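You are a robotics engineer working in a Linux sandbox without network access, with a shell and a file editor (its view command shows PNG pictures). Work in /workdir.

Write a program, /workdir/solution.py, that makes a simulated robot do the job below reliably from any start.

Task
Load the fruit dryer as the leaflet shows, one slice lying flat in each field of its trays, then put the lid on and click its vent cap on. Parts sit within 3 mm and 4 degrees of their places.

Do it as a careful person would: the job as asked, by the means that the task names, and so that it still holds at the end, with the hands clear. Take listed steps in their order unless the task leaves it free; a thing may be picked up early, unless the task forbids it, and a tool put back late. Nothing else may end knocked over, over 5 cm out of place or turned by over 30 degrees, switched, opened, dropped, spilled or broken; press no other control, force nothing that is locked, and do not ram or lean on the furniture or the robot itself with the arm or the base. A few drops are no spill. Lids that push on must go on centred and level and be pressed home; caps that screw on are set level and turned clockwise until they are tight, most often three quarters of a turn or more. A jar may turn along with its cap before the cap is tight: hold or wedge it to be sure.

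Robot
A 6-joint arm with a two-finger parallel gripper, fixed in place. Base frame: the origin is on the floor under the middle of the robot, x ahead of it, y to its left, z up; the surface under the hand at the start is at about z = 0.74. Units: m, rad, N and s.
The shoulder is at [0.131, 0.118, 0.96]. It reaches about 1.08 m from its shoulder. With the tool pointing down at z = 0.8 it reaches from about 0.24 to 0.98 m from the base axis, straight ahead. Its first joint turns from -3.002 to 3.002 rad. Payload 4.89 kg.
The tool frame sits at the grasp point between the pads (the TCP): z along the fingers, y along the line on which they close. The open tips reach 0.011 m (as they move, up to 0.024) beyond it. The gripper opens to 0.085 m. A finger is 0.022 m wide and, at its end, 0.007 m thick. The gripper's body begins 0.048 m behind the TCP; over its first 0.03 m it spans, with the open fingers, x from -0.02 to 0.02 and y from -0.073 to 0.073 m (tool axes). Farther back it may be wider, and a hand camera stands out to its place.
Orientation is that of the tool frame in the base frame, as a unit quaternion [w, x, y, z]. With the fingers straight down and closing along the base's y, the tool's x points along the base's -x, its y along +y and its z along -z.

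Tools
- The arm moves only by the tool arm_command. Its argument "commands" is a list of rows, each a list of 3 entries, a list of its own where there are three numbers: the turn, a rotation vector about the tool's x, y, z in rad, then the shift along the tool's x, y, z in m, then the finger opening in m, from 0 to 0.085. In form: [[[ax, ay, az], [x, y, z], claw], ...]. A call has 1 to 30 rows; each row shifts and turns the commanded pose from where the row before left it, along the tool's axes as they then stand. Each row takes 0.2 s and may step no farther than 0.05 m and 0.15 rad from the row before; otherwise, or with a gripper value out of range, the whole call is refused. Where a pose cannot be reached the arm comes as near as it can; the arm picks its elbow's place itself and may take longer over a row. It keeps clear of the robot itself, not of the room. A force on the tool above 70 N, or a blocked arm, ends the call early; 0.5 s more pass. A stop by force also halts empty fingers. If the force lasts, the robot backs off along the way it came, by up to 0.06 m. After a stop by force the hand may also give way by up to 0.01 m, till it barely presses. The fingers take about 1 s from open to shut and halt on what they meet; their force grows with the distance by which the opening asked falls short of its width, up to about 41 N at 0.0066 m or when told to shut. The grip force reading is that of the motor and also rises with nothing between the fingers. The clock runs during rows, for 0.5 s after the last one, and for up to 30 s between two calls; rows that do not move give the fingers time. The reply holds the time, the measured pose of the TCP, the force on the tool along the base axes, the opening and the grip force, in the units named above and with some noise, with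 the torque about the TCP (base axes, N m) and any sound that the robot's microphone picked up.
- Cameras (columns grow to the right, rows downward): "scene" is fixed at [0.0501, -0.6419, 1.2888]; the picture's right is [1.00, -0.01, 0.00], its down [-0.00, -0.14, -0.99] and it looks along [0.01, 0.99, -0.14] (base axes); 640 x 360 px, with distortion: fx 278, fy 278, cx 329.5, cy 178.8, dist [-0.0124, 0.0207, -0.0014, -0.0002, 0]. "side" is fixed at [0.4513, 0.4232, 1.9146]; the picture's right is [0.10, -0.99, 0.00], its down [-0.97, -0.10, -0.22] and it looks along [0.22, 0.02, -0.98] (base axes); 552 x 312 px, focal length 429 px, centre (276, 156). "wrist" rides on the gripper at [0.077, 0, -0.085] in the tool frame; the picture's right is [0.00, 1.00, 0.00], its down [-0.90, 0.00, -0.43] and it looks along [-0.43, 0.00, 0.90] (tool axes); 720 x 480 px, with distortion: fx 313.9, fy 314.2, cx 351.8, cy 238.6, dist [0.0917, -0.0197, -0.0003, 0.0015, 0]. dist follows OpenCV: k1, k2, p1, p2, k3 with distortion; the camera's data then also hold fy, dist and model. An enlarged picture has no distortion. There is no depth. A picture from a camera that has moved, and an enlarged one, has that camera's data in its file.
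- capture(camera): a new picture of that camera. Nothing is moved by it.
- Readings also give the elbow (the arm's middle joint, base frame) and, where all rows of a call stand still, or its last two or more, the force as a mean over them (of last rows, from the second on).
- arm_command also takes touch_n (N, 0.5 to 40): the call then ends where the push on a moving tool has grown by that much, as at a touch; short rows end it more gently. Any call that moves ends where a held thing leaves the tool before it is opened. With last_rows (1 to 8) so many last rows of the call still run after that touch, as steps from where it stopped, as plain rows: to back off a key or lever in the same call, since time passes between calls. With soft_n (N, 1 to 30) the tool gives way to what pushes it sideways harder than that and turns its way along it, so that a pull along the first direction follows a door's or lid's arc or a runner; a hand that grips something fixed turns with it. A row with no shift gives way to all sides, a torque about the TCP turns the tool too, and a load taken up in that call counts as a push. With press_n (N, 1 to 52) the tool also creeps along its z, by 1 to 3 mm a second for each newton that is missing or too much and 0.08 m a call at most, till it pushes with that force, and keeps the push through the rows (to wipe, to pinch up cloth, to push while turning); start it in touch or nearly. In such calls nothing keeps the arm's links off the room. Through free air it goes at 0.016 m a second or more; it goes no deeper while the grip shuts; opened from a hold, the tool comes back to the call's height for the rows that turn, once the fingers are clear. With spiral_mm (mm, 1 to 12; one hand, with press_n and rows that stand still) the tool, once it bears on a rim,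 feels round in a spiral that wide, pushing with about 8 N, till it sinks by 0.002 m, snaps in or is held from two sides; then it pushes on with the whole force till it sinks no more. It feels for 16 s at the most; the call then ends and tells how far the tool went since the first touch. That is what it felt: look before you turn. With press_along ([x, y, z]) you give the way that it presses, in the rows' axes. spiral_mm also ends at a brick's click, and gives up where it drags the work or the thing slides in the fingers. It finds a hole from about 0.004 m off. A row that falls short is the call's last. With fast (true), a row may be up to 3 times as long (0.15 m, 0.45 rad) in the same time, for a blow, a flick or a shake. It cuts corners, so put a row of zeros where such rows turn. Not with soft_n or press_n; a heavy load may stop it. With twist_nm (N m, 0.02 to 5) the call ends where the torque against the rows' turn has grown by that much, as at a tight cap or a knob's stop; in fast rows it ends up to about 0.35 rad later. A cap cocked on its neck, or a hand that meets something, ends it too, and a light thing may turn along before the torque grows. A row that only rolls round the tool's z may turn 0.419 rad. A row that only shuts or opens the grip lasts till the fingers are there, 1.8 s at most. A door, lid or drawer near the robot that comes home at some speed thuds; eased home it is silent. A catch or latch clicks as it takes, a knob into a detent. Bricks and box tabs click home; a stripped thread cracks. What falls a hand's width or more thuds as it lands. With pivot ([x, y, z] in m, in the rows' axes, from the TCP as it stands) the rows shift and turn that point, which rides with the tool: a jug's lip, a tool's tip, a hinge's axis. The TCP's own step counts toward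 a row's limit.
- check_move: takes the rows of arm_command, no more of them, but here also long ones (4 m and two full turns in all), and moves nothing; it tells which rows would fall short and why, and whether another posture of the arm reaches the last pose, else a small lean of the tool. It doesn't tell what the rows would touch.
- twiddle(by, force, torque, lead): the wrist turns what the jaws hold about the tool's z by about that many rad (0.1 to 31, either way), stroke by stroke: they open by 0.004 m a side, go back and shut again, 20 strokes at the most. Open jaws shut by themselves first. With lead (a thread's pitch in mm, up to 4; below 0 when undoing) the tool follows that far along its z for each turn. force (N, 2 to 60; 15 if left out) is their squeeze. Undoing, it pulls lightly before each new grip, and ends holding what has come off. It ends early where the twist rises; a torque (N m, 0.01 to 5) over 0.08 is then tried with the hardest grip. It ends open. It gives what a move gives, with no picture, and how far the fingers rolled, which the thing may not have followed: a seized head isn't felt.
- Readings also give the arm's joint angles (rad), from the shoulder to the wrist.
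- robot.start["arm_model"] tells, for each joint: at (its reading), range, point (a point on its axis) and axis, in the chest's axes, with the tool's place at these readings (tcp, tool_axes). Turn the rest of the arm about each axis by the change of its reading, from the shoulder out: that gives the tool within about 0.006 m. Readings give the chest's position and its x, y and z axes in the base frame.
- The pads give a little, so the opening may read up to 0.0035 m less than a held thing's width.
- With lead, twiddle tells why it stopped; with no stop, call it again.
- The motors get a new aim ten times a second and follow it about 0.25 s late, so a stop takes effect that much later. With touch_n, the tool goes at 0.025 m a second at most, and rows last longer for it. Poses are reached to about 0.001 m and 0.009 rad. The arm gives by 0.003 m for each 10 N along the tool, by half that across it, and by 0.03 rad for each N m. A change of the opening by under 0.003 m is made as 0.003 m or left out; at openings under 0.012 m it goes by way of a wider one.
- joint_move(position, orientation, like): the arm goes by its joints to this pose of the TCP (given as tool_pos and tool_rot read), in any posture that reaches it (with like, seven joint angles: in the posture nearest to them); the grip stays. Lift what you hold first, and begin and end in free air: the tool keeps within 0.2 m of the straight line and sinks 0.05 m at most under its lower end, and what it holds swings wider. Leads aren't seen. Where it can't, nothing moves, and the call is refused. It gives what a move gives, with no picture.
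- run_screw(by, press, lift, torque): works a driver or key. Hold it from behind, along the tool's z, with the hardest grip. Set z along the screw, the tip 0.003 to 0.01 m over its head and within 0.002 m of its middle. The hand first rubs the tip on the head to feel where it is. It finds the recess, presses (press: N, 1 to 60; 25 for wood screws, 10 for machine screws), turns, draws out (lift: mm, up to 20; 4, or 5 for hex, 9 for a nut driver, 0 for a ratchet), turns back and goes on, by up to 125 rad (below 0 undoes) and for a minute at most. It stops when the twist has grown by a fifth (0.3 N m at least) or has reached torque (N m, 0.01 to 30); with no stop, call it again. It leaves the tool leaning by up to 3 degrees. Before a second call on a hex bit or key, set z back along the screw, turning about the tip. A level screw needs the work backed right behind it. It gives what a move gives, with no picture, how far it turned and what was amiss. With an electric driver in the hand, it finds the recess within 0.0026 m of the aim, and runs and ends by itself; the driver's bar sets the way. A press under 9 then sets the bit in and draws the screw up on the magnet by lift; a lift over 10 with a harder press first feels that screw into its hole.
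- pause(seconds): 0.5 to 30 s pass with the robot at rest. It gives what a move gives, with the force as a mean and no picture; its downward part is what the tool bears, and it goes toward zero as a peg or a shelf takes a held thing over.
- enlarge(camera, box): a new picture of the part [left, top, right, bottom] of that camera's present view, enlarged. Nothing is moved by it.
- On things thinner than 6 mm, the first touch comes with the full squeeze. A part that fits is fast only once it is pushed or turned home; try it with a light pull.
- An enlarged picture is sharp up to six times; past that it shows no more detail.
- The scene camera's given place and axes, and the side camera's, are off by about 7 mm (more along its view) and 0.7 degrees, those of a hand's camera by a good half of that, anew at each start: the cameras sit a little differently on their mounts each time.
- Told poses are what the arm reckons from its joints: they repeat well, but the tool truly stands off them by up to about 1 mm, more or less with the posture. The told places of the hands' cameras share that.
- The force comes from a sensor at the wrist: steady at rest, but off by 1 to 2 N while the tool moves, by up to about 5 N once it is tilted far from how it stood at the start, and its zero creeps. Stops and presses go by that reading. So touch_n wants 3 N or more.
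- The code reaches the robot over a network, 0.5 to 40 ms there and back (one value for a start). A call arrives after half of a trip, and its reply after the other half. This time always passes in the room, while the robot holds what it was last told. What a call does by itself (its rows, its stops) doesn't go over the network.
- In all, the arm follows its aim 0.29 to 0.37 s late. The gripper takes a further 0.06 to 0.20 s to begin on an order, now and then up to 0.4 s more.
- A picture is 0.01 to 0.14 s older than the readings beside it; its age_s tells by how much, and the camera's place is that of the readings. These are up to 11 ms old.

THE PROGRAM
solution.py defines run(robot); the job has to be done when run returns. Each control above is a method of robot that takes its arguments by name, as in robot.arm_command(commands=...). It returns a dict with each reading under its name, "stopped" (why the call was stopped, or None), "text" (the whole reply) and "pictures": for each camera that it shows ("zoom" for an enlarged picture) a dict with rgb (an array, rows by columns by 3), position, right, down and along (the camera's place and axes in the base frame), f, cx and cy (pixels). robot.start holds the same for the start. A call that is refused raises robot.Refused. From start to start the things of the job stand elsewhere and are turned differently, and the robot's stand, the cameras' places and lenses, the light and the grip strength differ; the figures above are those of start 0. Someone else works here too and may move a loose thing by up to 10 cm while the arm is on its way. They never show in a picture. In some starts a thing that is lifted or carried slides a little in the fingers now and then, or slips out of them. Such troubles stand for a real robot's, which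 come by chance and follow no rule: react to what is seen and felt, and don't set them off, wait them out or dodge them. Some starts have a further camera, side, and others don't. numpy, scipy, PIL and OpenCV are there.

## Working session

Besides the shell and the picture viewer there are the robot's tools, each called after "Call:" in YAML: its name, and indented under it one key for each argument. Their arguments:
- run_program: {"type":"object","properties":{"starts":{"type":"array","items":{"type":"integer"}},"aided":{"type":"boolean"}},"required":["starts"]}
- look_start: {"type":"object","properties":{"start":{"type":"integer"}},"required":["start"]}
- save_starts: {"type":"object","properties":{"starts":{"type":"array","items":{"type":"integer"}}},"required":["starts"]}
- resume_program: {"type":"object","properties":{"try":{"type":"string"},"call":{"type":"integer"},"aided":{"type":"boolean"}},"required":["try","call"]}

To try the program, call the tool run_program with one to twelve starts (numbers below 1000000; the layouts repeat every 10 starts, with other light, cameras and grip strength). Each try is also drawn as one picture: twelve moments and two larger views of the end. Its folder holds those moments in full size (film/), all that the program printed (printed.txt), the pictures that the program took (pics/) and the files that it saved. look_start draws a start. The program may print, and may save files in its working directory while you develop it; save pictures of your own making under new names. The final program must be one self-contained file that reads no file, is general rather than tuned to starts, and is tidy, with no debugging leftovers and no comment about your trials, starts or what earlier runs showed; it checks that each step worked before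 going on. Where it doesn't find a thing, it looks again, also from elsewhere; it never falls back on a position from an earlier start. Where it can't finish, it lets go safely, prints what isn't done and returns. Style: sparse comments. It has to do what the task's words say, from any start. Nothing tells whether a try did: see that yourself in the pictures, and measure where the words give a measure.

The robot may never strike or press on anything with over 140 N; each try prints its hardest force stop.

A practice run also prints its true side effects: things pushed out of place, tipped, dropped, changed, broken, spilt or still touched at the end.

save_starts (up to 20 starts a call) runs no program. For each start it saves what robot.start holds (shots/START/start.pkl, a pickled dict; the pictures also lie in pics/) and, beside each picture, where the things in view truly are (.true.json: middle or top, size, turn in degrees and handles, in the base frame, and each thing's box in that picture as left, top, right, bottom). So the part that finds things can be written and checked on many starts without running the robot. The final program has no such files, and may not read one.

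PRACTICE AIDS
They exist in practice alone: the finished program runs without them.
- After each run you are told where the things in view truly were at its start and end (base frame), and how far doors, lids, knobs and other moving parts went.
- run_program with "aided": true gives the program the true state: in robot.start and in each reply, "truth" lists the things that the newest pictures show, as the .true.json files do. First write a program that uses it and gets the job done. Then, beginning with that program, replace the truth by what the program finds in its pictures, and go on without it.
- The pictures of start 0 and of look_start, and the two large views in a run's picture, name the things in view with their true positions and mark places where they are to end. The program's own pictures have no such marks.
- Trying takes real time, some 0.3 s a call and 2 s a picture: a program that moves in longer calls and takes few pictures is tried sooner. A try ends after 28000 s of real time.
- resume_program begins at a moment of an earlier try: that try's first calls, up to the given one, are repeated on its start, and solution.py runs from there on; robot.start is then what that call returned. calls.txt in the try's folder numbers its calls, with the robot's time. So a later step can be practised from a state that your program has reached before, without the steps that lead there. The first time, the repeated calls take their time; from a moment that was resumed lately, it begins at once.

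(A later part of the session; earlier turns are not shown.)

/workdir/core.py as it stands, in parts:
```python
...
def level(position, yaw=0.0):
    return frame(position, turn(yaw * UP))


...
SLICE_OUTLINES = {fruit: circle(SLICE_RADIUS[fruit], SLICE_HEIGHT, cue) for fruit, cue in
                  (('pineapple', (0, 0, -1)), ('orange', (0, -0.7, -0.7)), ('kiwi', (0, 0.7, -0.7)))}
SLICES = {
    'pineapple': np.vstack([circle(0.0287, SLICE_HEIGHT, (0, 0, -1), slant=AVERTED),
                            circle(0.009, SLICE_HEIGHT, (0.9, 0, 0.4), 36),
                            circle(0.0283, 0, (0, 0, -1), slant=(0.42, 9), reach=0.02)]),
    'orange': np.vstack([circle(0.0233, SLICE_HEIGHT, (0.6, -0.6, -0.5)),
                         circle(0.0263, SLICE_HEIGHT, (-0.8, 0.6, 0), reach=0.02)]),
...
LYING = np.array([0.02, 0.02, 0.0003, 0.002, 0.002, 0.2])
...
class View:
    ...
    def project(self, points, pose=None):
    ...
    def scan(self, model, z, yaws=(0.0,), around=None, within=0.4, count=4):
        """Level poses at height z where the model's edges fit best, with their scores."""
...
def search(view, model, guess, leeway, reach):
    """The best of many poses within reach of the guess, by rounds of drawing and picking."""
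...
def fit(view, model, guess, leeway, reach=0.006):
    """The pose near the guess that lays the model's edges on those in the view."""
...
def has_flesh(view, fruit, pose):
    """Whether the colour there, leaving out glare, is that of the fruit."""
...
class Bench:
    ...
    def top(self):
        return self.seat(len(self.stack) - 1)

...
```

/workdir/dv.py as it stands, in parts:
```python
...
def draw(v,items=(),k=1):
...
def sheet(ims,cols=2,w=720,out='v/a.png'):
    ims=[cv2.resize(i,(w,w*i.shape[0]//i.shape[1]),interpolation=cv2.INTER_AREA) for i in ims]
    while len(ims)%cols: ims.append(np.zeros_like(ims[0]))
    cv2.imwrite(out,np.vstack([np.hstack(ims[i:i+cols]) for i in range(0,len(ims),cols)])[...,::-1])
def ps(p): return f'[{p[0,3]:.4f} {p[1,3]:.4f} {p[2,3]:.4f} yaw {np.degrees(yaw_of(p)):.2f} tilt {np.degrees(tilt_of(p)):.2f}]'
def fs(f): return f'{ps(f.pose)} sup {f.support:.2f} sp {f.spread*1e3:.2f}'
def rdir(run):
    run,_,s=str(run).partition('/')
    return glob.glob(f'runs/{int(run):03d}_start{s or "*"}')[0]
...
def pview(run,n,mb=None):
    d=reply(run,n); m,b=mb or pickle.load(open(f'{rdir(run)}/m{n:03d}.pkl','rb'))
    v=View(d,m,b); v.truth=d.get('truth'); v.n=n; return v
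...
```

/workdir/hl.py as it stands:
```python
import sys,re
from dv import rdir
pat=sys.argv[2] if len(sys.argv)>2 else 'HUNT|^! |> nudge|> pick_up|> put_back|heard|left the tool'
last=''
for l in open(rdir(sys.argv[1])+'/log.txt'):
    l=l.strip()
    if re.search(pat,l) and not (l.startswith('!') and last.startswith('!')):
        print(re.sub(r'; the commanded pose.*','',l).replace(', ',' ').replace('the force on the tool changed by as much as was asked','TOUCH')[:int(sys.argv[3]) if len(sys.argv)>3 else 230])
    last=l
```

Call:
run_program:
  starts: [1,2,5,6,7,13]
  aided: true

```text
start 1: the program ran to its end; ended at 1138 s after 579 calls; force stops 0; side effects: none; picture: runs/019_start1/film.png
truly, at the start (base frame, m): fruit dryer base middle [0.768, 0.44, 0.771], turned -89.0 degrees; drying tray middle [0.554, 0.72, 0.756], turned -89.0 degrees; pineapple ring middle [0.762, 0.258, 0.757], turned -89.0 degrees; pineapple ring middle [0.68, 0.172, 0.757], turned -22.0 degrees; pineapple ring middle [0.515, 0.083, 0.757], turned 45.0 degrees; pineapple ring middle [0.766, 0.09, 0.757], turned 112.0 degrees; pineapple ring middle [0.594, 0.254, 0.757], turned 179.0 degrees; pineapple ring middle [0.512, 0.167, 0.757], turned -114.0 degrees; drying tray middle [0.775, 0.705, 0.756], turned -99.0 degrees; orange slice middle [0.683, 0.088, 0.757], turned -89.0 degrees; orange slice middle [0.51, 0.251, 0.757], turned -22.0 degrees; orange slice middle [0.764, 0.174, 0.757], turned 45.0 degrees; kiwi slice middle [0.678, 0.256, 0.757], turned 112.0 degrees; kiwi slice middle [0.599, 0.086, 0.757], turned 179.0 degrees; kiwi slice middle [0.596, 0.17, 0.757], turned -114.0 degrees; dryer lid middle [0.568, 0.44, 0.758], turned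 -90.0 degrees
truly, at the end (base frame, m): fruit dryer base middle [0.768, 0.44, 0.771], turned -89.0 degrees; drying tray middle [0.773, 0.439, 0.814], turned -88.0 degrees; pineapple ring middle [0.736, 0.364, 0.812], turned -107.0 degrees; pineapple ring middle [0.735, 0.438, 0.812], turned -28.0 degrees; pineapple ring middle [0.81, 0.515, 0.812], turned 46.0 degrees; pineapple ring middle [0.815, 0.367, 0.812], turned 109.0 degrees; pineapple ring middle [0.812, 0.441, 0.812], turned 180.0 degrees; pineapple ring middle [0.733, 0.512, 0.812], turned -114.0 degrees; drying tray middle [0.773, 0.44, 0.842], turned -88.0 degrees; orange slice middle [0.815, 0.367, 0.84], turned -133.0 degrees; orange slice middle [0.811, 0.516, 0.84], turned -9.0 degrees; orange slice middle [0.812, 0.441, 0.84], turned 36.0 degrees; kiwi slice middle [0.736, 0.364, 0.84], turned 117.0 degrees; kiwi slice middle [0.734, 0.438, 0.84], turned 146.0 degrees; kiwi slice middle [0.732, 0.513, 0.84], turned -122.0 degrees; dryer lid middle [0.568, 0.44, 0.758], turned -90.0 degrees
Looking again: the pineapple does not lie in the fingers as it should
Looking again: the fingers missed the tray
Looking again: the kiwi does not lie in the fingers as it should
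Looking again: the orange does not lie in the fingers as it should
Looking again: the orange is not in sight
Looking again: the kiwi does not lie in the fingers as it should
Looking again: the orange is hard to reach
Looking again: the orange does not lie in the fingers as it should
Looking again: a slice of orange does not lie flat
Looking again: a slice of orange does not lie flat
Looking again: a slice of orange does not lie flat
Looking again: a slice of orange does not lie flat
Looking again: a slice of orange does not lie flat
Looking again: a slice of orange does not lie flat
Looking again: a slice of orange does not lie flat
Looking again: a slice of orange does not lie flat
Looking again: a slice of orange does not lie flat
Looking again: a slice of orange does not lie flat
Looking again: a slice of orange does not lie flat
Looking again: a slice of orange does not lie flat
Looking again: a slice of orange does not lie flat
Not done: fill it, put the lid on, put the cap on, click the cap home
calls {'pic': 213, 'call': 579} real 1592 cpu 221

start 2: the program ran to its end; ended at 628 s after 327 calls; force stops 0; side effects: none; picture: runs/019_start2/film.png
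truly, at the start (base frame, m): fruit dryer base middle [0.765, 0.456, 0.771], turned -89.0 degrees; drying tray middle [0.565, 0.708, 0.756], turned -95.0 degrees; pineapple ring middle [0.797, 0.253, 0.757], turned -87.0 degrees; pineapple ring middle [0.718, 0.164, 0.757], turned -20.0 degrees; pineapple ring middle [0.556, 0.07, 0.757], turned 47.0 degrees; pineapple ring middle [0.807, 0.085, 0.757], turned 114.0 degrees; pineapple ring middle [0.629, 0.243, 0.757], turned -179.0 degrees; pineapple ring middle [0.551, 0.154, 0.757], turned -112.0 degrees; drying tray middle [0.782, 0.718, 0.756], turned -87.0 degrees; orange slice middle [0.723, 0.08, 0.757], turned -87.0 degrees; orange slice middle [0.546, 0.238, 0.757], turned -20.0 degrees; orange slice middle [0.802, 0.169, 0.757], turned 47.0 degrees; kiwi slice middle [0.713, 0.248, 0.757], turned 114.0 degrees; kiwi slice middle [0.639, 0.075, 0.757], turned -179.0 degrees; kiwi slice middle [0.634, 0.159, 0.757], turned -112.0 degrees; dryer lid middle [0.568, 0.44, 0.758], turned -90.0 degrees
truly, at the end (base frame, m): fruit dryer base middle [0.765, 0.456, 0.771], turned -89.0 degrees; drying tray middle [0.77, 0.457, 0.814], turned -89.0 degrees; pineapple ring middle [0.797, 0.253, 0.757], turned -87.0 degrees; pineapple ring middle [0.732, 0.456, 0.812], turned -13.0 degrees; pineapple ring middle [0.808, 0.531, 0.812], turned 47.0 degrees; pineapple ring middle [0.807, 0.085, 0.757], turned 114.0 degrees; pineapple ring middle [0.81, 0.457, 0.812], turned -151.0 degrees; pineapple ring middle [0.731, 0.529, 0.812], turned -112.0 degrees; drying tray middle [0.782, 0.718, 0.756], turned -87.0 degrees; orange slice middle [0.723, 0.08, 0.757], turned -87.0 degrees; orange slice middle [0.546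, 0.238, 0.757], turned -20.0 degrees; orange slice middle [0.802, 0.169, 0.757], turned 47.0 degrees; kiwi slice middle [0.713, 0.248, 0.757], turned 114.0 degrees; kiwi slice middle [0.639, 0.075, 0.757], turned -179.0 degrees; kiwi slice middle [0.634, 0.159, 0.757], turned -112.0 degrees; dryer lid middle [0.568, 0.44, 0.758], turned -90.0 degrees
Looking again: the pineapple is hard to reach
Looking again: the pineapple does not lie in the fingers as it should
Looking again: the pineapple is not where it was
Looking again: the pineapple is hard to reach
Looking again: a slice of pineapple does not lie flat
Looking again: a slice of pineapple does not lie flat
Looking again: a slice of pineapple does not lie flat
Looking again: a slice of pineapple does not lie flat
Looking again: a slice of pineapple does not lie flat
Looking again: a slice of pineapple does not lie flat
Looking again: a slice of pineapple does not lie flat
Looking again: a slice of pineapple does not lie flat
Looking again: a slice of pineapple does not lie flat
Looking again: a slice of pineapple does not lie flat
Looking again: a slice of pineapple does not lie flat
Looking again: a slice of pineapple does not lie flat
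Looking again: a slice of pineapple does not lie flat
Not done: fill it, set the second tray, fill it, put the lid on, put the cap on, click the cap home
calls {'pic': 126, 'call': 327} real 960 cpu 144

start 5: the program ran to its end; ended at 735 s after 351 calls; force stops 0; side effects: none; picture: runs/019_start5/film.png
truly, at the start (base frame, m): fruit dryer base middle [0.769, 0.424, 0.771], turned -89.0 degrees; drying tray middle [0.571, 0.698, 0.756], turned -91.0 degrees; pineapple ring middle [0.791, 0.241, 0.757], turned -90.0 degrees; pineapple ring middle [0.707, 0.157, 0.757], turned -23.0 degrees; pineapple ring middle [0.539, 0.073, 0.757], turned 44.0 degrees; pineapple ring middle [0.791, 0.073, 0.757], turned 111.0 degrees; pineapple ring middle [0.623, 0.241, 0.757], turned 178.0 degrees; pineapple ring middle [0.539, 0.157, 0.757], turned -115.0 degrees; drying tray middle [0.77, 0.707, 0.756], turned -92.0 degrees; orange slice middle [0.707, 0.073, 0.757], turned -90.0 degrees; orange slice middle [0.539, 0.241, 0.757], turned -23.0 degrees; orange slice middle [0.791, 0.157, 0.757], turned 44.0 degrees; kiwi slice middle [0.707, 0.241, 0.757], turned 111.0 degrees; kiwi slice middle [0.623, 0.073, 0.757], turned 178.0 degrees; kiwi slice middle [0.623, 0.157, 0.757], turned -115.0 degrees; dryer lid middle [0.575, 0.436, 0.758], turned -86.0 degrees
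truly, at the end (base frame, m): fruit dryer base middle [0.772, 0.445, 0.771], turned -89.0 degrees; drying tray middle [0.776, 0.445, 0.814], turned -89.0 degrees; pineapple ring middle [0.791, 0.241, 0.757], turned -90.0 degrees; pineapple ring middle [0.707, 0.157, 0.757], turned -23.0 degrees; pineapple ring middle [0.814, 0.529, 0.812], turned 45.0 degrees; pineapple ring middle [0.791, 0.073, 0.757], turned 111.0 degrees; pineapple ring middle [0.623, 0.24, 0.757], turned 178.0 degrees; pineapple ring middle [0.543, 0.153, 0.757], turned -112.0 degrees; drying tray middle [0.77, 0.707, 0.756], turned -92.0 degrees; orange slice middle [0.707, 0.073, 0.757], turned -90.0 degrees; orange slice middle [0.539, 0.241, 0.757], turned -23.0 degrees; orange slice middle [0.791, 0.157, 0.757], turned 44.0 degrees; kiwi slice middle [0.707, 0.241, 0.757], turned 111.0 degrees; kiwi slice middle [0.623, 0.073, 0.757], turned 178.0 degrees; kiwi slice middle [0.623, 0.157, 0.757], turned -115.0 degrees; dryer lid middle [0.575, 0.436, 0.758], turned -86.0 degrees
Looking again: the pineapple does not lie in the fingers as it should
Looking again: the pineapple does not lie in the fingers as it should
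Looking again: the fingers met something above the pineapple
Looking again: the fingers met something above the pineapple
Looking again: the fingers met something above the pineapple
Looking again: the fingers met something above the pineapple
Looking again: the fingers met something above the pineapple
Looking again: the fingers met something above the pineapple
Looking again: the fingers met something above the pineapple
Looking again: the pineapple does not lie in the fingers as it should
Looking again: the pineapple caught on something
Looking again: the pineapple caught on something
Not done: fill it, set the second tray, fill it, put the lid on, put the cap on, click the cap home
calls {'pic': 115, 'call': 351} real 1053 cpu 136

start 6: the program ran to its end; ended at 1083 s after 534 calls; force stops 0; side effects: none; picture: runs/019_start6/film.png
truly, at the start (base frame, m): fruit dryer base middle [0.775, 0.456, 0.771], turned -89.0 degrees; drying tray middle [0.566, 0.722, 0.756], turned -89.0 degrees; pineapple ring middle [0.815, 0.261, 0.757], turned -90.0 degrees; pineapple ring middle [0.73, 0.178, 0.757], turned -23.0 degrees; pineapple ring middle [0.562, 0.096, 0.757], turned 44.0 degrees; pineapple ring middle [0.814, 0.093, 0.757], turned 111.0 degrees; pineapple ring middle [0.647, 0.263, 0.757], turned 178.0 degrees; pineapple ring middle [0.562, 0.18, 0.757], turned -115.0 degrees; drying tray middle [0.774, 0.714, 0.756], turned -89.0 degrees; orange slice middle [0.73, 0.094, 0.757], turned -90.0 degrees; orange slice middle [0.563, 0.264, 0.757], turned -23.0 degrees; orange slice middle [0.814, 0.177, 0.757], turned 44.0 degrees; kiwi slice middle [0.731, 0.262, 0.757], turned 111.0 degrees; kiwi slice middle [0.646,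 0.095, 0.757], turned 178.0 degrees; kiwi slice middle [0.646, 0.179, 0.757], turned -115.0 degrees; dryer lid middle [0.579, 0.448, 0.758], turned -93.0 degrees
truly, at the end (base frame, m): fruit dryer base middle [0.777, 0.471, 0.771], turned -89.0 degrees; drying tray middle [0.781, 0.47, 0.814], turned -89.0 degrees; pineapple ring middle [0.824, 0.398, 0.812], turned -88.0 degrees; pineapple ring middle [0.743, 0.469, 0.812], turned -23.0 degrees; pineapple ring middle [0.82, 0.545, 0.812], turned 40.0 degrees; pineapple ring middle [0.744, 0.396, 0.812], turned 112.0 degrees; pineapple ring middle [0.822, 0.472, 0.812], turned 180.0 degrees; pineapple ring middle [0.741, 0.545, 0.812], turned -124.0 degrees; drying tray middle [0.781, 0.47, 0.842], turned -89.0 degrees; orange slice middle [0.821, 0.472, 0.84], turned -81.0 degrees; orange slice middle [0.82, 0.547, 0.84], turned -14.0 degrees; orange slice middle [0.823, 0.398, 0.84], turned 70.0 degrees; kiwi slice middle [0.743, 0.471, 0.84], turned 126.0 degrees; kiwi slice middle [0.744, 0.396, 0.84], turned -178.0 degrees; kiwi slice middle [0.741, 0.545, 0.84], turned -106.0 degrees; dryer lid middle [0.781, 0.47, 0.872], turned -89.0 degrees
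Looking again: the tray does not lie in the fingers as it should
Looking again: the pineapple does not lie in the fingers as it should
Looking again: the pineapple does not lie in the fingers as it should
Looking again: the pineapple is hard to reach
Looking again: the kiwi does not lie in the fingers as it should
Looking again: the orange does not lie in the fingers as it should
Looking again: the kiwi does not lie in the fingers as it should
The dryer is loaded and closed.
calls {'pic': 172, 'call': 534} real 1604 cpu 143

start 7: the program ran to its end; ended at 1043 s after 513 calls; force stops 0; side effects: none; picture: runs/019_start7/film.png
truly, at the start (base frame, m): fruit dryer base middle [0.763, 0.455, 0.771], turned -92.0 degrees; drying tray middle [0.558, 0.717, 0.756], turned -93.0 degrees; pineapple ring middle [0.762, 0.255, 0.757], turned -87.0 degrees; pineapple ring middle [0.683, 0.167, 0.757], turned -20.0 degrees; pineapple ring middle [0.52, 0.073, 0.757], turned 47.0 degrees; pineapple ring middle [0.772, 0.088, 0.757], turned 114.0 degrees; pineapple ring middle [0.594, 0.246, 0.757], turned -179.0 degrees; pineapple ring middle [0.515, 0.157, 0.757], turned -112.0 degrees; drying tray middle [0.775, 0.72, 0.756], turned -89.0 degrees; orange slice middle [0.688, 0.083, 0.757], turned -87.0 degrees; orange slice middle [0.511, 0.241, 0.757], turned -20.0 degrees; orange slice middle [0.767, 0.172, 0.757], turned 47.0 degrees; kiwi slice middle [0.678, 0.251, 0.757], turned 114.0 degrees; kiwi slice middle [0.604, 0.078, 0.757], turned -179.0 degrees; kiwi slice middle [0.599, 0.162, 0.757], turned -112.0 degrees; dryer lid middle [0.566, 0.454, 0.758], turned -91.0 degrees
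truly, at the end (base frame, m): fruit dryer base middle [0.763, 0.455, 0.771], turned -92.0 degrees; drying tray middle [0.767, 0.454, 0.814], turned -92.0 degrees; pineapple ring middle [0.803, 0.38, 0.812], turned -117.0 degrees; pineapple ring middle [0.806, 0.454, 0.812], turned -13.0 degrees; pineapple ring middle [0.725, 0.383, 0.812], turned 56.0 degrees; pineapple ring middle [0.728, 0.456, 0.812], turned 110.0 degrees; pineapple ring middle [0.73, 0.53, 0.812], turned 177.0 degrees; pineapple ring middle [0.808, 0.528, 0.812], turned -112.0 degrees; drying tray middle [0.767, 0.454, 0.842], turned -92.0 degrees; orange slice middle [0.804, 0.379, 0.84], turned -114.0 degrees; orange slice middle [0.809, 0.527, 0.84], turned -18.0 degrees; orange slice middle [0.807, 0.454, 0.84], turned 60.0 degrees; kiwi slice middle [0.723, 0.382, 0.84], turned 122.0 degrees; kiwi slice middle [0.729, 0.531, 0.84], turned -171.0 degrees; kiwi slice middle [0.727, 0.456, 0.84], turned -99.0 degrees; dryer lid middle [0.767, 0.454, 0.872], turned -92.0 degrees
Looking again: the pineapple does not lie in the fingers as it should
Looking again: the pineapple does not lie in the fingers as it should
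Looking again: the pineapple does not lie in the fingers as it should
Looking again: the pineapple does not lie in the fingers as it should
Looking again: no pineapple is in sight
Looking again: no pineapple is in sight
Looking again: the orange does not lie in the fingers as it should
Looking again: the orange does not lie in the fingers as it should
Looking again: the kiwi does not lie in the fingers as it should
The dryer is loaded and closed.
calls {'pic': 178, 'call': 513} real 1610 cpu 177

start 13: the program ran to its end; ended at 1876 s after 964 calls; force stops 0; side effects: none; picture: runs/019_start13/film.png
truly, at the start (base frame, m): fruit dryer base middle [0.76, 0.44, 0.771], turned -90.0 degrees; drying tray middle [0.584, 0.721, 0.756], turned -91.0 degrees; pineapple ring middle [0.76, 0.258, 0.757], turned -90.0 degrees; pineapple ring middle [0.676, 0.174, 0.757], turned -23.0 degrees; pineapple ring middle [0.508, 0.091, 0.757], turned 44.0 degrees; pineapple ring middle [0.76, 0.09, 0.757], turned 111.0 degrees; pineapple ring middle [0.592, 0.258, 0.757], turned 178.0 degrees; pineapple ring middle [0.508, 0.175, 0.757], turned -115.0 degrees; drying tray middle [0.778, 0.713, 0.756], turned -84.0 degrees; orange slice middle [0.676, 0.09, 0.757], turned -90.0 degrees; orange slice middle [0.508, 0.259, 0.757], turned -23.0 degrees; orange slice middle [0.76, 0.174, 0.757], turned 44.0 degrees; kiwi slice middle [0.676, 0.258, 0.757], turned 111.0 degrees; kiwi slice middle [0.592, 0.09, 0.757], turned 178.0 degrees; kiwi slice middle [0.592, 0.174, 0.757], turned -115.0 degrees; dryer lid middle [0.57, 0.441, 0.758], turned -89.0 degrees
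truly, at the end (base frame, m): fruit dryer base middle [0.76, 0.44, 0.771], turned -90.0 degrees; drying tray middle [0.765, 0.44, 0.814], turned -90.0 degrees; pineapple ring middle [0.727, 0.441, 0.812], turned -111.0 degrees; pineapple ring middle [0.726, 0.366, 0.812], turned -29.0 degrees; pineapple ring middle [0.803, 0.515, 0.812], turned 40.0 degrees; pineapple ring middle [0.805, 0.441, 0.812], turned 105.0 degrees; pineapple ring middle [0.727, 0.514, 0.812], turned -175.0 degrees; pineapple ring middle [0.805, 0.367, 0.812], turned -120.0 degrees; drying tray middle [0.765, 0.44, 0.842], turned -90.0 degrees; orange slice middle [0.757, 0.257, 0.757], turned 24.0 degrees; orange slice middle [0.806, 0.514, 0.84], turned -29.0 degrees; orange slice middle [0.761, 0.26, 0.767], turned 89.0 degrees; kiwi slice middle [0.679, 0.258, 0.757], turned 111.0 degrees; kiwi slice middle [0.726, 0.441, 0.84], turned 166.0 degrees; kiwi slice middle [0.726, 0.515, 0.84], turned -129.0 degrees; dryer lid middle [0.57, 0.441, 0.758], turned -89.0 degrees
Looking again: the pineapple caught on something
Looking again: the pineapple does not lie in the fingers as it should
Looking again: the pineapple does not lie in the fingers as it should
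Looking again: the pineapple does not lie in the fingers as it should
Looking again: the kiwi does not lie in the fingers as it should
Looking again: the orange does not lie in the fingers as it should
Looking again: the kiwi does not lie in the fingers as it should
Looking again: the orange does not lie in the fingers as it should
Looking again: the fingers missed the orange
Looking again: the orange is not in sight
Looking again: the orange is not where it was
Looking again: the orange slipped out of the fingers
Looking again: the orange slipped out of the fingers
Not done: fill it, put the lid on, put the cap on, click the cap home
calls {'pic': 318, 'call': 964} real 2401 cpu 329
```

```bash
cd /workdir; for s in 1 2; do echo == $s; python hl.py 19/$s 'DROP|HUNT|^! |> nudge|> pick_up|> put_back|heard' 200 | sed 's/marks.*truth/truth/' | uniq | head -42; done
```

```text
== 1
DROP pineapple 10 19
! check_hold Mishap('the pineapple does not lie in the fingers as it should')
HUNT pineapple [36 37 38 39] [0.7024 0.2585 0.7606 y-73.3 t20.0] True truth (0.0009 (0.7040 0.2580 0.7660) 18) cpu 5
> pick_up  pineapple [0.7024 0.2585 0.7606 y-73.3 t20.0]
> put_back
HUNT pineapple [41 42 43 44] [0.6820 0.1725 0.7514 y-115.9 t0.9] True truth (0.0008 (0.6820 0.1720 0.7570) 0) cpu 6
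! draw_near Mishap('the fingers missed the tray')
HUNT tray [59 60 61 62] [0.7264 0.7734 0.7398 y82.1 t0.2] True truth (0.0007 (0.7260 0.7730 0.7560) 0) cpu 11
DROP kiwi 20 25
! check_hold Mishap('the kiwi does not lie in the fingers as it should')
HUNT kiwi [74 75 76 77] [0.7289 0.4312 0.8351 y68.7 t1.3] True truth (0.0002 (0.7290 0.4310 0.8400) 0) cpu 6
> nudge  kiwi [0.7289 0.4312 0.8351 y68.7 t1.3] [0.7345 0.4387 0.8354 y-88.4 t0.0]
HUNT kiwi [78 79 80 81] [0.7341 0.4387 0.8352 y-39.8 t1.0] True truth (0.0009 (0.7340 0.4380 0.8400) 0) cpu 6
DROP orange 18 30
! check_hold Mishap('the orange does not lie in the fingers as it should')
HUNT orange [91 92 93 94] [0.6821 0.0891 0.7522 y172.6 t4.6] True truth (0.0009 (0.6820 0.0880 0.7570) 0) cpu 5
HUNT orange [95 96 97 98 99] [0.1123 0.5785 0.7725 y23.8 t44.0] False truth (0.7014 (0.8110 0.5160 0.8400) 0) cpu 6
HUNT orange [100 101 102 103] [0.2597 0.5187 0.7579 y-81.1 t30.0] True truth (0.5589 (0.8110 0.5160 0.8400) 0) cpu 5
! find_stray Mishap('the orange is not in sight')
DROP kiwi 10 25
! check_hold Mishap('the kiwi does not lie in the fingers as it should')
HUNT kiwi [109 110 111 112] [0.6450 0.2950 0.7517 y137.9 t0.8] True truth (0.0011 (0.6450 0.2940 0.7570) 0) cpu 5
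> pick_up  kiwi [0.6450 0.2950 0.7517 y137.9 t0.8]
> put_back
HUNT kiwi [114 115 116 117] [0.5987 0.2505 0.7518 y-91.8 t1.3] True truth (0.0007 (0.5990 0.2500 0.7570) 0) cpu 6
! take Mishap('the orange is hard to reach')
HUNT orange [132 133 134 135] [0.6823 0.0888 0.7509 y76.1 t3.4] True truth (0.0013 (0.6820 0.0880 0.7570) 0) cpu 6
DROP orange 17 22
#389 t795.1 n21 [0.8025 0.3423 0.897] F [-0.5 -0.5 -0.1] w 0.0688 0.1 heard: thud
! check_hold Mishap('the orange does not lie in the fingers as it should')
HUNT orange [141 142 143 144] [0.7668 0.2669 0.7510 y167.2 t4.8] True truth (0.0011 (0.7670 0.2660 0.7570) 0) cpu 6
! fill Mishap('a slice of orange does not lie flat')
HUNT orange [154 155 156 157] [0.8155 0.3676 0.8349 y63.7 t1.8] True truth (0.0010 (0.8150 0.3670 0.8400) 0) cpu 5
! fill Mishap('a slice of orange does not lie flat')
HUNT orange [159 160 161 162] [0.8157 0.3676 0.8344 y174.2 t1.7] True truth (0.0012 (0.8150 0.3670 0.8400) 0) cpu 5
! fill Mishap('a slice of orange does not lie flat')
HUNT orange [164 165 166 167] [0.8155 0.3677 0.8348 y-122.3 t1.8] True truth (0.0011 (0.8150 0.3670 0.8400) 0) cpu 5
! fill Mishap('a slice of orange does not lie flat')
HUNT orange [169 170 171 172] [0.8155 0.3676 0.8348 y-66.5 t1.6] True truth (0.0009 (0.8150 0.3670 0.8400) 0) cpu 5
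! fill Mishap('a slice of orange does not lie flat')
HUNT orange [174 175 176 177] [0.8156 0.3675 0.8348 y-152.3 t0.9] True truth (0.0008 (0.8150 0.3670 0.8400) 0) cpu 5
! fill Mishap('a slice of orange does not lie flat')
== 2
> nudge  pineapple [0.8099 0.5314 0.8074 y-0.0 t0.0] [0.8080 0.5310 0.8074 y-88.8 t0.0]
! take Mishap('the pineapple is hard to reach')
HUNT pineapple [29 30 31 32] [0.6295 0.2425 0.7518 y156.9 t1.3] True truth (0.0008 (0.6290 0.2430 0.7570) 0) cpu 6
DROP pineapple 11 21
! check_hold Mishap('the pineapple does not lie in the fingers as it should')
HUNT pineapple [38 39 40 41] [0.6658 0.2902 0.7510 y109.2 t22.8] True truth (0.0007 (0.6660 0.2920 0.7550) 21) cpu 6
> pick_up  pineapple [0.6658 0.2902 0.7510 y109.2 t22.8]
> put_back
HUNT pineapple [43 44 45 46] [0.5500 0.1534 0.7522 y141.7 t2.6] True truth (0.0005 (0.5500 0.1540 0.7570) 0) cpu 6
! take Mishap('the pineapple is not where it was')
HUNT pineapple [49 50 51 52] [0.5817 0.1039 0.7524 y-40.1 t3.5] True truth (0.0005 (0.5820 0.1040 0.7570) 0) cpu 5
! take Mishap('the pineapple is hard to reach')
HUNT pineapple [58 59 60 61] [0.7183 0.1637 0.7517 y21.2 t2.3] True truth (0.0007 (0.7180 0.1640 0.7570) 0) cpu 6
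! fill Mishap('a slice of pineapple does not lie flat')
HUNT pineapple [67 68 69 70] [0.7316 0.4552 0.8080 y-102.3 t0.5] True truth (0.0013 (0.7320 0.4560 0.8120) 0) cpu 6
! fill Mishap('a slice of pineapple does not lie flat')
HUNT pineapple [72 73 74 75] [0.7317 0.4552 0.8080 y-66.8 t0.7] True truth (0.0013 (0.7320 0.4560 0.8120) 0) cpu 6
! fill Mishap('a slice of pineapple does not lie flat')
HUNT pineapple [77 78 79 80] [0.7317 0.4553 0.8078 y74.6 t0.0] True truth (0.0011 (0.7320 0.4560 0.8120) 0) cpu 6
! fill Mishap('a slice of pineapple does not lie flat')
HUNT pineapple [82 83 84 85] [0.7318 0.4552 0.8078 y-49.2 t0.6] True truth (0.0012 (0.7320 0.4560 0.8120) 0) cpu 6
! fill Mishap('a slice of pineapple does not lie flat')
HUNT pineapple [87 88 89 90] [0.7318 0.4552 0.8081 y22.7 t0.3] True truth (0.0014 (0.7320 0.4560 0.8120) 0) cpu 6
! fill Mishap('a slice of pineapple does not lie flat')
HUNT pineapple [92 93 94 95] [0.7317 0.4553 0.8078 y57.3 t0.1] True truth (0.0011 (0.7320 0.4560 0.8120) 0) cpu 6
! fill Mishap('a slice of pineapple does not lie flat')
HUNT pineapple [97 98 99 100] [0.7317 0.4552 0.8080 y21.8 t0.5] True truth (0.0013 (0.7320 0.4560 0.8120) 0) cpu 6
! fill Mishap('a slice of pineapple does not lie flat')
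HUNT pineapple [102 103 104 105] [0.7317 0.4553 0.8078 y166.7 t0.2] True truth (0.0011 (0.7320 0.4560 0.8120) 0) cpu 5
! fill Mishap('a slice of pineapple does not lie flat')
HUNT pineapple [107 108 109 110] [0.7317 0.4551 0.8080 y113.6 t0.3] True truth (0.0014 (0.7320 0.4560 0.8120) 0) cpu 6
! fill Mishap('a slice of pineapple does not lie flat')
HUNT pineapple [112 113 114 115] [0.7315 0.4553 0.8083 y130.0 t0.4] True truth (0.0015 (0.7320 0.4560 0.8120) 0) cpu 5
! fill Mishap('a slice of pineapple does not lie flat')
HUNT pineapple [117 118 119 120] [0.7317 0.4552 0.8078 y40.0 t0.3] True truth (0.0011 (0.7320 0.4560 0.8120) 0) cpu 6
! fill Mishap('a slice of pineapple does not lie flat')
HUNT pineapple [122 123 124 125] [0.7318 0.4554 0.8078 y-159.7 t0.4] True truth (0.0011 (0.7320 0.4560 0.8120) 0) cpu 6
! fill Mishap('a slice of pineapple does not lie flat')
```

```bash
cd /workdir && cat > t21.py <<'E'
from dv import *
import re
def base_at(run,n):
    L=open(rdir(run)+'/log.txt').read(); i=L.index(f'PIC {n}\n'); m=re.search(r'fit V%d \d+ .*?-> \[(\S+) (\S+) (\S+) y(\S+) '%n,L[i:]); return level([float(m[k]) for k in (1,2,3)],np.radians(float(m[4])))
ims=[]
for run,n,fruit,g in (('19/1',153,'orange',(0.8155,0.3676,0.8354)),('19/1',158,'orange',(0.8155,0.3676,0.8354)),('19/2',66,'pineapple',(0.7317,0.4555,0.8074)),('19/2',71,'pineapple',(0.7317,0.4555,0.8074))):
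    v=pview(run,n); top=base_at(run,n)
    print(run,n,[ (round(s,2),ps(p)[:15]) for s,p in v.scan(SLICE_OUTLINES[fruit],g[2],around=top[:3,3],within=0.13,count=5)])
    f=fit(v,SLICES[fruit],level(g),LYING*(1,1,1,1,1,0.001)); print(fs(f),has_flesh(v,fruit,f.pose))
    c=v.project(np.array([g]))[0].astype(int); im=draw(v,[(SLICES[fruit],f.pose)],3); x,y=c*3
    ims.append(cv2.copyMakeBorder(im,240,240,360,360,0)[y:y+480,x:x+720])
sheet(ims,w=600)
E
python t21.py; grep -n "hard to reach" -B6 runs/019_start2/log.txt | cut -c1-170 | head -24
```

```text
19/1 153 [(np.float64(0.88), '[0.8141 0.3689 '), (np.float64(0.88), '[0.8101 0.4409 '), (np.float64(0.88), '[0.8101 0.5149 '), (np.float64(0.48), '[0.7301 0.5069 '), (np.float64(0.4), '[0.7321 0.4389 ')]
[0.8153 0.3674 0.8351 yaw 0.00 tilt 0.03] sup 0.57 sp 0.19 True
19/1 158 [(np.float64(0.88), '[0.8142 0.3689 '), (np.float64(0.88), '[0.8102 0.4409 '), (np.float64(0.88), '[0.8082 0.5149 '), (np.float64(0.46), '[0.7302 0.5049 '), (np.float64(0.38), '[0.7342 0.3709 ')]
[0.8155 0.3673 0.8352 yaw 0.00 tilt 0.02] sup 0.51 sp 0.17 True
19/2 66 [(np.float64(0.93), '[0.7317 0.5291 '), (np.float64(0.93), '[0.8097 0.4571 '), (np.float64(0.93), '[0.8077 0.5311 '), (np.float64(0.92), '[0.7317 0.4551 '), (np.float64(0.31), '[0.8077 0.4951 ')]
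[0.7317 0.4554 0.8078 yaw 0.00 tilt 0.01] sup 0.63 sp 0.10 True
19/2 71 [(np.float64(0.93), '[0.7314 0.5293 '), (np.float64(0.93), '[0.8094 0.4573 '), (np.float64(0.93), '[0.8074 0.5313 '), (np.float64(0.9), '[0.7314 0.4553 '), (np.float64(0.31), '[0.8054 0.4953 ')]
[0.7313 0.4556 0.8078 yaw 0.00 tilt 0.01] sup 0.62 sp 0.10 True
455-    fit V28 84 [0.7256 0.5331 0.8074 y0.0 t0.0] -> [0.7261 0.5396 0.8074 y-0.0 t0.0] sup 0.07 sp 0.31
456-    fit V28 84 [0.8036 0.5371 0.8074 y0.0 t0.0] -> [0.8062 0.5425 0.8074 y-0.0 t0.0] sup 0.13 sp 0.28
457-    fit V28 84 [0.7996 0.5251 0.8074 y0.0 t0.0] -> [0.7956 0.5227 0.8074 y-0.0 t0.0] sup 0.07 sp 0.33
458-    fit V28 84 [0.7376 0.5371 0.8074 y0.0 t0.0] -> [0.7330 0.5399 0.8074 y0.0 t0.0] sup 0.09 sp 0.26
459-  > lay  pineapple (0.0000 0.0390)
460-    > take  pineapple [0.6371 0.2381 0.7429 y0.0 t0.3] ((0.8056 0.0000) (0.5556 0.0000) (1.0556 0.0000))
461:    ! take Mishap('the pineapple is hard to reach')
462:  ! lay Mishap('the pineapple is hard to reach')
463:! fill Mishap('the pineapple is hard to reach')
--
732-    fit V57 84 [0.8174 0.4573 0.8074 y0.0 t0.0] -> [0.8210 0.4582 0.8074 y0.0 t0.0] sup 0.06 sp 0.30
733-    fit V57 84 [0.7354 0.5353 0.8074 y0.0 t0.0] -> [0.7321 0.5397 0.8073 y0.0 t0.0] sup 0.11 sp 0.33
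734-    fit V57 84 [0.8074 0.4493 0.8074 y0.0 t0.0] -> [0.8056 0.4427 0.8074 y-0.0 t0.0] sup 0.03 sp 0.32
735-    fit V57 84 [0.8014 0.5393 0.8074 y0.0 t0.0] -> [0.8024 0.5406 0.8074 y0.0 t0.0] sup 0.12 sp 0.42
736-  > lay  pineapple (0.0000 -0.0390)
737-    > take  pineapple [0.7266 0.1647 0.7384 y-0.0 t0.2] ((0.8924 0.0000) (0.6424 0.0000) (1.1424 0.0000))
738:    ! take Mishap('the pineapple is hard to reach')
739:  ! lay Mishap('the pineapple is hard to reach')
740:! fill Mishap('the pineapple is hard to reach')
```

View /workdir/v/a.png

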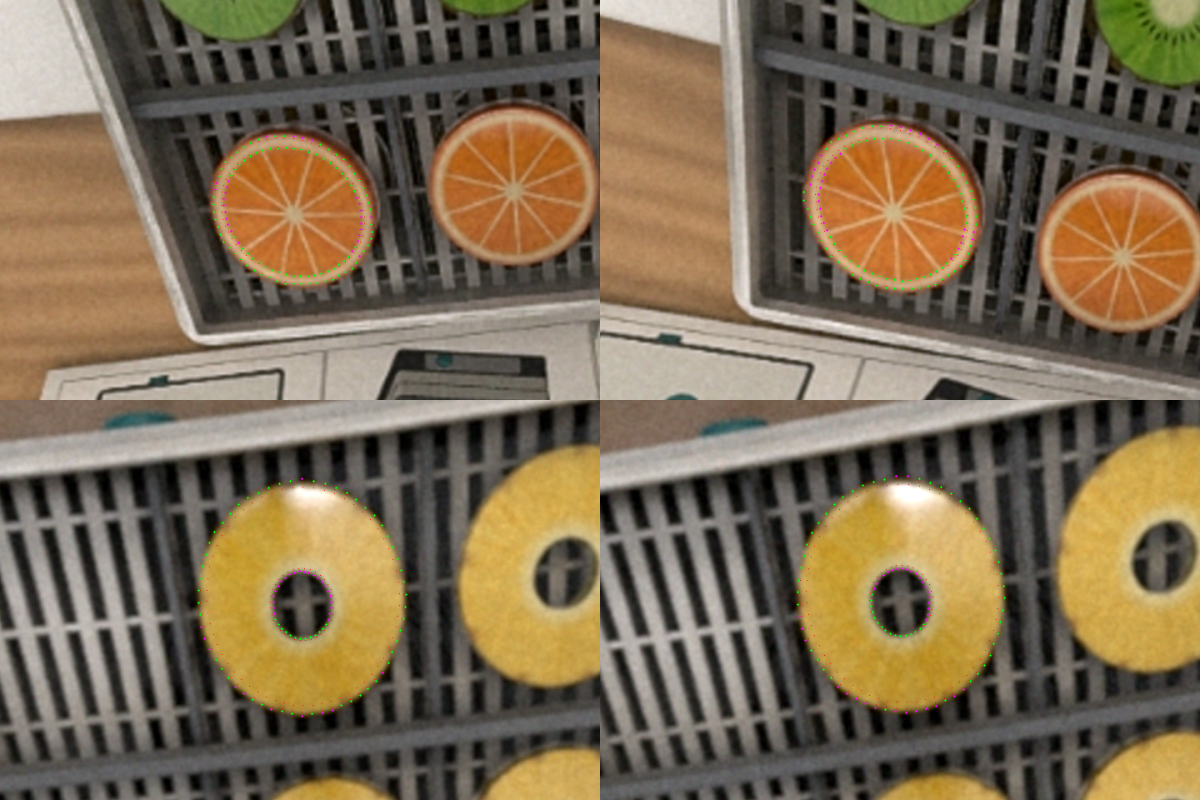

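```bash
cd /workdir && for s in 5 13; do echo == $s; python hl.py 19/$s 'DROP|HUNT|^! |> nudge|> pick_up|heard|resting_pose =' 200 | sed 's/marks.*truth/truth/; s/ cpu.*//; s/pineapple/P/g; s/\[[0-9]* [0-9]* [0-9]* \([0-9]*\)\]/\1/' | uniq | head -62; done
```

```text
== 5
DROP P 13 25
! check_hold Mishap('the P does not lie in the fingers as it should')
HUNT P 31 [0.6315 0.3142 0.7535 y-71.4 t28.5] True truth (0.0003 (0.6320 0.3120 0.7580) 29)
> pick_up  P [0.6315 0.3142 0.7535 y-71.4 t28.5]
< resting_pose = [0.5414 0.1530 0.7668 y-107.6 t179.8]
HUNT P 36 [0.5403 0.1538 0.7516 y152.9 t1.9] True truth (0.0006 (0.5410 0.1540 0.7570) 0)
> nudge  P [0.8105 0.5001 0.8068 y0.0 t0.0] [0.8106 0.4900 0.8067 y-88.8 t0.0]
> nudge  P [0.8094 0.4913 0.8068 y-0.0 t0.0] [0.8099 0.4987 0.8067 y-88.8 t0.0]
DROP P 12 25
! check_hold Mishap('the P does not lie in the fingers as it should')
HUNT P 47 [0.6255 0.3073 0.7563 y-170.8 t9.4] True truth (0.0006 (0.6260 0.3060 0.7610) 9)
> pick_up  P [0.6255 0.3073 0.7563 y-170.8 t9.4]
! pick_up Mishap('the fingers met something above the P')
HUNT P 51 [0.6255 0.3074 0.7564 y-60.1 t9.2] True truth (0.0008 (0.6260 0.3060 0.7610) 9)
> pick_up  P [0.6255 0.3074 0.7564 y-60.1 t9.2]
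! pick_up Mishap('the fingers met something above the P')
HUNT P 55 [0.6255 0.3073 0.7564 y-135.1 t9.0] True truth (0.0008 (0.6260 0.3060 0.7610) 9)
> pick_up  P [0.6255 0.3073 0.7564 y-135.1 t9.0]
! pick_up Mishap('the fingers met something above the P')
HUNT P 59 [0.6256 0.3075 0.7566 y-174.1 t8.8] True truth (0.0009 (0.6260 0.3060 0.7610) 9)
> pick_up  P [0.6256 0.3075 0.7566 y-174.1 t8.8]
! pick_up Mishap('the fingers met something above the P')
HUNT P 63 [0.6256 0.3074 0.7562 y-80.0 t9.2] True truth (0.0007 (0.6260 0.3060 0.7610) 9)
> pick_up  P [0.6256 0.3074 0.7562 y-80.0 t9.2]
! pick_up Mishap('the fingers met something above the P')
HUNT P 67 [0.6255 0.3075 0.7560 y45.6 t9.1] True truth (0.0008 (0.6260 0.3060 0.7610) 9)
> pick_up  P [0.6255 0.3075 0.7560 y45.6 t9.1]
! pick_up Mishap('the fingers met something above the P')
HUNT P 71 [0.6255 0.3072 0.7566 y-8.8 t8.8] True truth (0.0008 (0.6260 0.3060 0.7610) 9)
> pick_up  P [0.6255 0.3072 0.7566 y-8.8 t8.8]
! pick_up Mishap('the fingers met something above the P')
HUNT P 75 [0.6255 0.3073 0.7562 y97.1 t9.0] True truth (0.0006 (0.6260 0.3060 0.7610) 9)
> pick_up  P [0.6255 0.3073 0.7562 y97.1 t9.0]
< resting_pose = [0.5417 0.1535 0.7666 y44.7 t179.8]
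HUNT P 80 [0.5408 0.1536 0.7517 y-45.8 t2.7] True truth (0.0011 (0.5420 0.1540 0.7570) 0)
DROP P 10 25
! check_hold Mishap('the P does not lie in the fingers as it should')
HUNT P 89 [0.6253 0.3069 0.7564 y170.1 t9.8] True truth (0.0007 (0.6260 0.3060 0.7610) 9)
> pick_up  P [0.6253 0.3069 0.7564 y170.1 t9.8]
< resting_pose = [0.5413 0.1531 0.7660 y44.6 t179.9]
HUNT P 94 [0.5402 0.1532 0.7511 y61.6 t1.8] True truth (0.0011 (0.5410 0.1530 0.7570) 0)
> nudge  P [0.8103 0.4989 0.8069 y-0.0 t0.0] [0.8097 0.5263 0.8067 y-88.8 t0.0]
> nudge  P [0.8110 0.5215 0.8067 y-0.0 t0.0] [0.8119 0.5292 0.8067 y-88.9 t0.0]
> nudge  P [0.8099 0.5288 0.8067 y-0.0 t0.0] [0.8139 0.5287 0.8067 y-89.2 t0.0]
! set_down Mishap('the P caught on something')
< resting_pose = [0.5412 0.1530 0.7664 y-134.2 t179.9]
HUNT P 106 [0.5416 0.1538 0.7515 y-40.3 t1.6] True truth (0.0013 (0.5430 0.1540 0.7570) 0)
! set_down Mishap('the P caught on something')
< resting_pose = [0.5409 0.1527 0.7667 y-134.4 t179.8]
HUNT P 115 [0.5422 0.1532 0.7515 y139.3 t1.6] True truth (0.0009 (0.5430 0.1530 0.7570) 0)
== 13
! set_down Mishap('the P caught on something')
< resting_pose = [0.5088 0.0917 0.7783 y-135.1 t177.9]
HUNT P 27 [0.5080 0.0935 0.7509 y66.1 t1.6] True truth (0.0012 (0.5080 0.0930 0.7570) 0)
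DROP P 10 25
! check_hold Mishap('the P does not lie in the fingers as it should')
HUNT P 40 [0.6193 0.3084 0.7559 y19.3 t9.6] True truth (0.0007 (0.6190 0.3070 0.7610) 9)
> pick_up  P [0.6193 0.3084 0.7559 y19.3 t9.6]
< resting_pose = [0.5987 0.2547 0.7636 y-179.8 t179.8]
HUNT P 45 [0.5979 0.2548 0.7509 y-10.1 t1.8] True truth (0.0011 (0.5980 0.2550 0.7570) 0)
DROP P 13 22
! check_hold Mishap('the P does not lie in the fingers as it should')
HUNT P 58 [0.7192 0.2635 0.7612 y-28.7 t0.9] True truth (0.0010 (0.7190 0.2630 0.7670) 0)
> pick_up  P [0.7192 0.2635 0.7612 y-28.7 t0.9]
< resting_pose = [0.6789 0.1754 0.7661 y90.0 t179.6]
HUNT P 63 [0.6793 0.1746 0.7509 y29.5 t1.5] True truth (0.0012 (0.6790 0.1750 0.7570) 0)
DROP P 20 25
! check_hold Mishap('the P does not lie in the fingers as it should')
HUNT P 72 [0.7522 0.3318 0.8295 y-91.1 t14.5] True truth (0.0007 (0.7520 0.3330 0.8350) 14)
> nudge  P [0.7522 0.3318 0.8295 y-91.1 t14.5] [0.7268 0.3664 0.8062 y-90.0 t0.0]
HUNT P 76 [0.7275 0.3587 0.8062 y-95.0 t1.2] True truth (0.0010 (0.7270 0.3590 0.8120) 0)
> nudge  P [0.7275 0.3587 0.8062 y-95.0 t1.2] [0.7266 0.3661 0.8062 y-90.1 t0.0]
HUNT P 80 [0.7269 0.3659 0.8066 y129.4 t0.7] True truth (0.0010 (0.7260 0.3660 0.8120) 0)
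DROP kiwi 17 28
#302 t614.3 n21 [0.6687 0.3338 0.8985] F [-0.1 -0.4 -0.4] w 0.0595 0.2 heard: thud
! check_hold Mishap('the kiwi does not lie in the fingers as it should')
HUNT kiwi 112 [0.6486 0.2849 0.7571 y-164.6 t15.9] True truth (0.0012 (0.6470 0.2860 0.7630) 15)
> pick_up  kiwi [0.6486 0.2849 0.7571 y-164.6 t15.9]
< resting_pose = [0.5982 0.2513 0.7653 y91.2 t168.7]
HUNT kiwi 117 [0.5985 0.2544 0.7512 y-85.6 t1.5] True truth (0.0012 (0.5980 0.2540 0.7570) 0)
DROP orange 12 28
! check_hold Mishap('the orange does not lie in the fingers as it should')
HUNT orange 130 [0.7300 0.2398 0.7511 y166.8 t0.6] True truth (0.0009 (0.7300 0.2400 0.7570) 0)
> pick_up  orange [0.7300 0.2398 0.7511 y166.8 t0.6]
< resting_pose = [0.7610 0.2592 0.7699 y-105.0 t180.0]
HUNT orange 135 [0.7615 0.2587 0.7510 y-72.3 t0.6] True truth (0.0012 (0.7610 0.2590 0.7570) 0)
! check_hold Mishap('the kiwi does not lie in the fingers as it should')
HUNT kiwi 142 [0.5287 0.1796 0.7513 y170.7 t1.4] True truth (0.0011 (0.5280 0.1800 0.7570) 0)
> pick_up  kiwi [0.5287 0.1796 0.7513 y170.7 t1.4]
< resting_pose = [0.5948 0.1715 0.7697 y75.0 t179.9]
HUNT kiwi 147 [0.5953 0.1712 0.7511 y127.2 t1.8] True truth (0.0010 (0.5950 0.1710 0.7570) 0)
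DROP orange 11 23
! check_hold Mishap('the orange does not lie in the fingers as it should')
HUNT orange 160 [0.4326 0.3680 0.7487 y59.7 t34.1] True truth (0.3434 (0.7610 0.2590 0.7570) 0)
HUNT orange [161 162 163 164 165] [0.0990 0.5797 0.7767 y52.2 t31.9] False truth (0.7100 (0.8060 0.5140 0.8400) 0)
HUNT orange 169 [0.2316 0.6289 0.7476 y-71.3 t18.7] True truth (0.5934 (0.8060 0.5140 0.8400) 0)
> pick_up  orange [0.2316 0.6289 0.7476 y-71.3 t18.7]
! pick_up Mishap('the fingers missed the orange')
HUNT orange 174 [0.4056 0.5971 0.7453 y38.0 t15.8] True truth (0.4199 (0.8060 0.5140 0.8400) 0)
HUNT orange [175 176 177 178 179] [0.0992 0.6002 0.7630 y-60.1 t38.3] False truth (0.7129 (0.8060 0.5140 0.8400) 0)
HUNT orange 183 [0.2620 0.6536 0.7472 y-127.6 t23.9] True truth (0.5697 (0.8060 0.5140 0.8400) 0)
! find_stray Mishap('the orange is not in sight')
! take Mishap('the orange is not where it was')
HUNT orange 193 [0.7750 0.2578 0.7608 y-75.0 t1.1] True truth (0.0015 (0.7740 0.2580 0.7670) 0)
> pick_up  orange [0.7750 0.2578 0.7608 y-75.0 t1.1]
< resting_pose = [0.7610 0.2594 0.7695 y-90.0 t179.9]
HUNT orange 198 [0.7618 0.2595 0.7608 y-56.6 t0.5] True truth (0.0015 (0.7610 0.2590 0.7670) 0)
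> pick_up  orange [0.7618 0.2595 0.7608 y-56.6 t0.5]
< resting_pose = [0.7610 0.2593 0.7685 y-105.0 t179.9]
HUNT orange 203 [0.7618 0.2594 0.7607 y27.3 t0.6] True truth (0.0016 (0.7610 0.2590 0.7670) 0)
> pick_up  orange [0.7618 0.2594 0.7607 y27.3 t0.6]
< resting_pose = [0.7610 0.2592 0.7685 y-89.9 t179.8]
HUNT orange 208 [0.7617 0.2599 0.7608 y33.3 t0.6] True truth (0.0014 (0.7610 0.2600 0.7670) 0)
```

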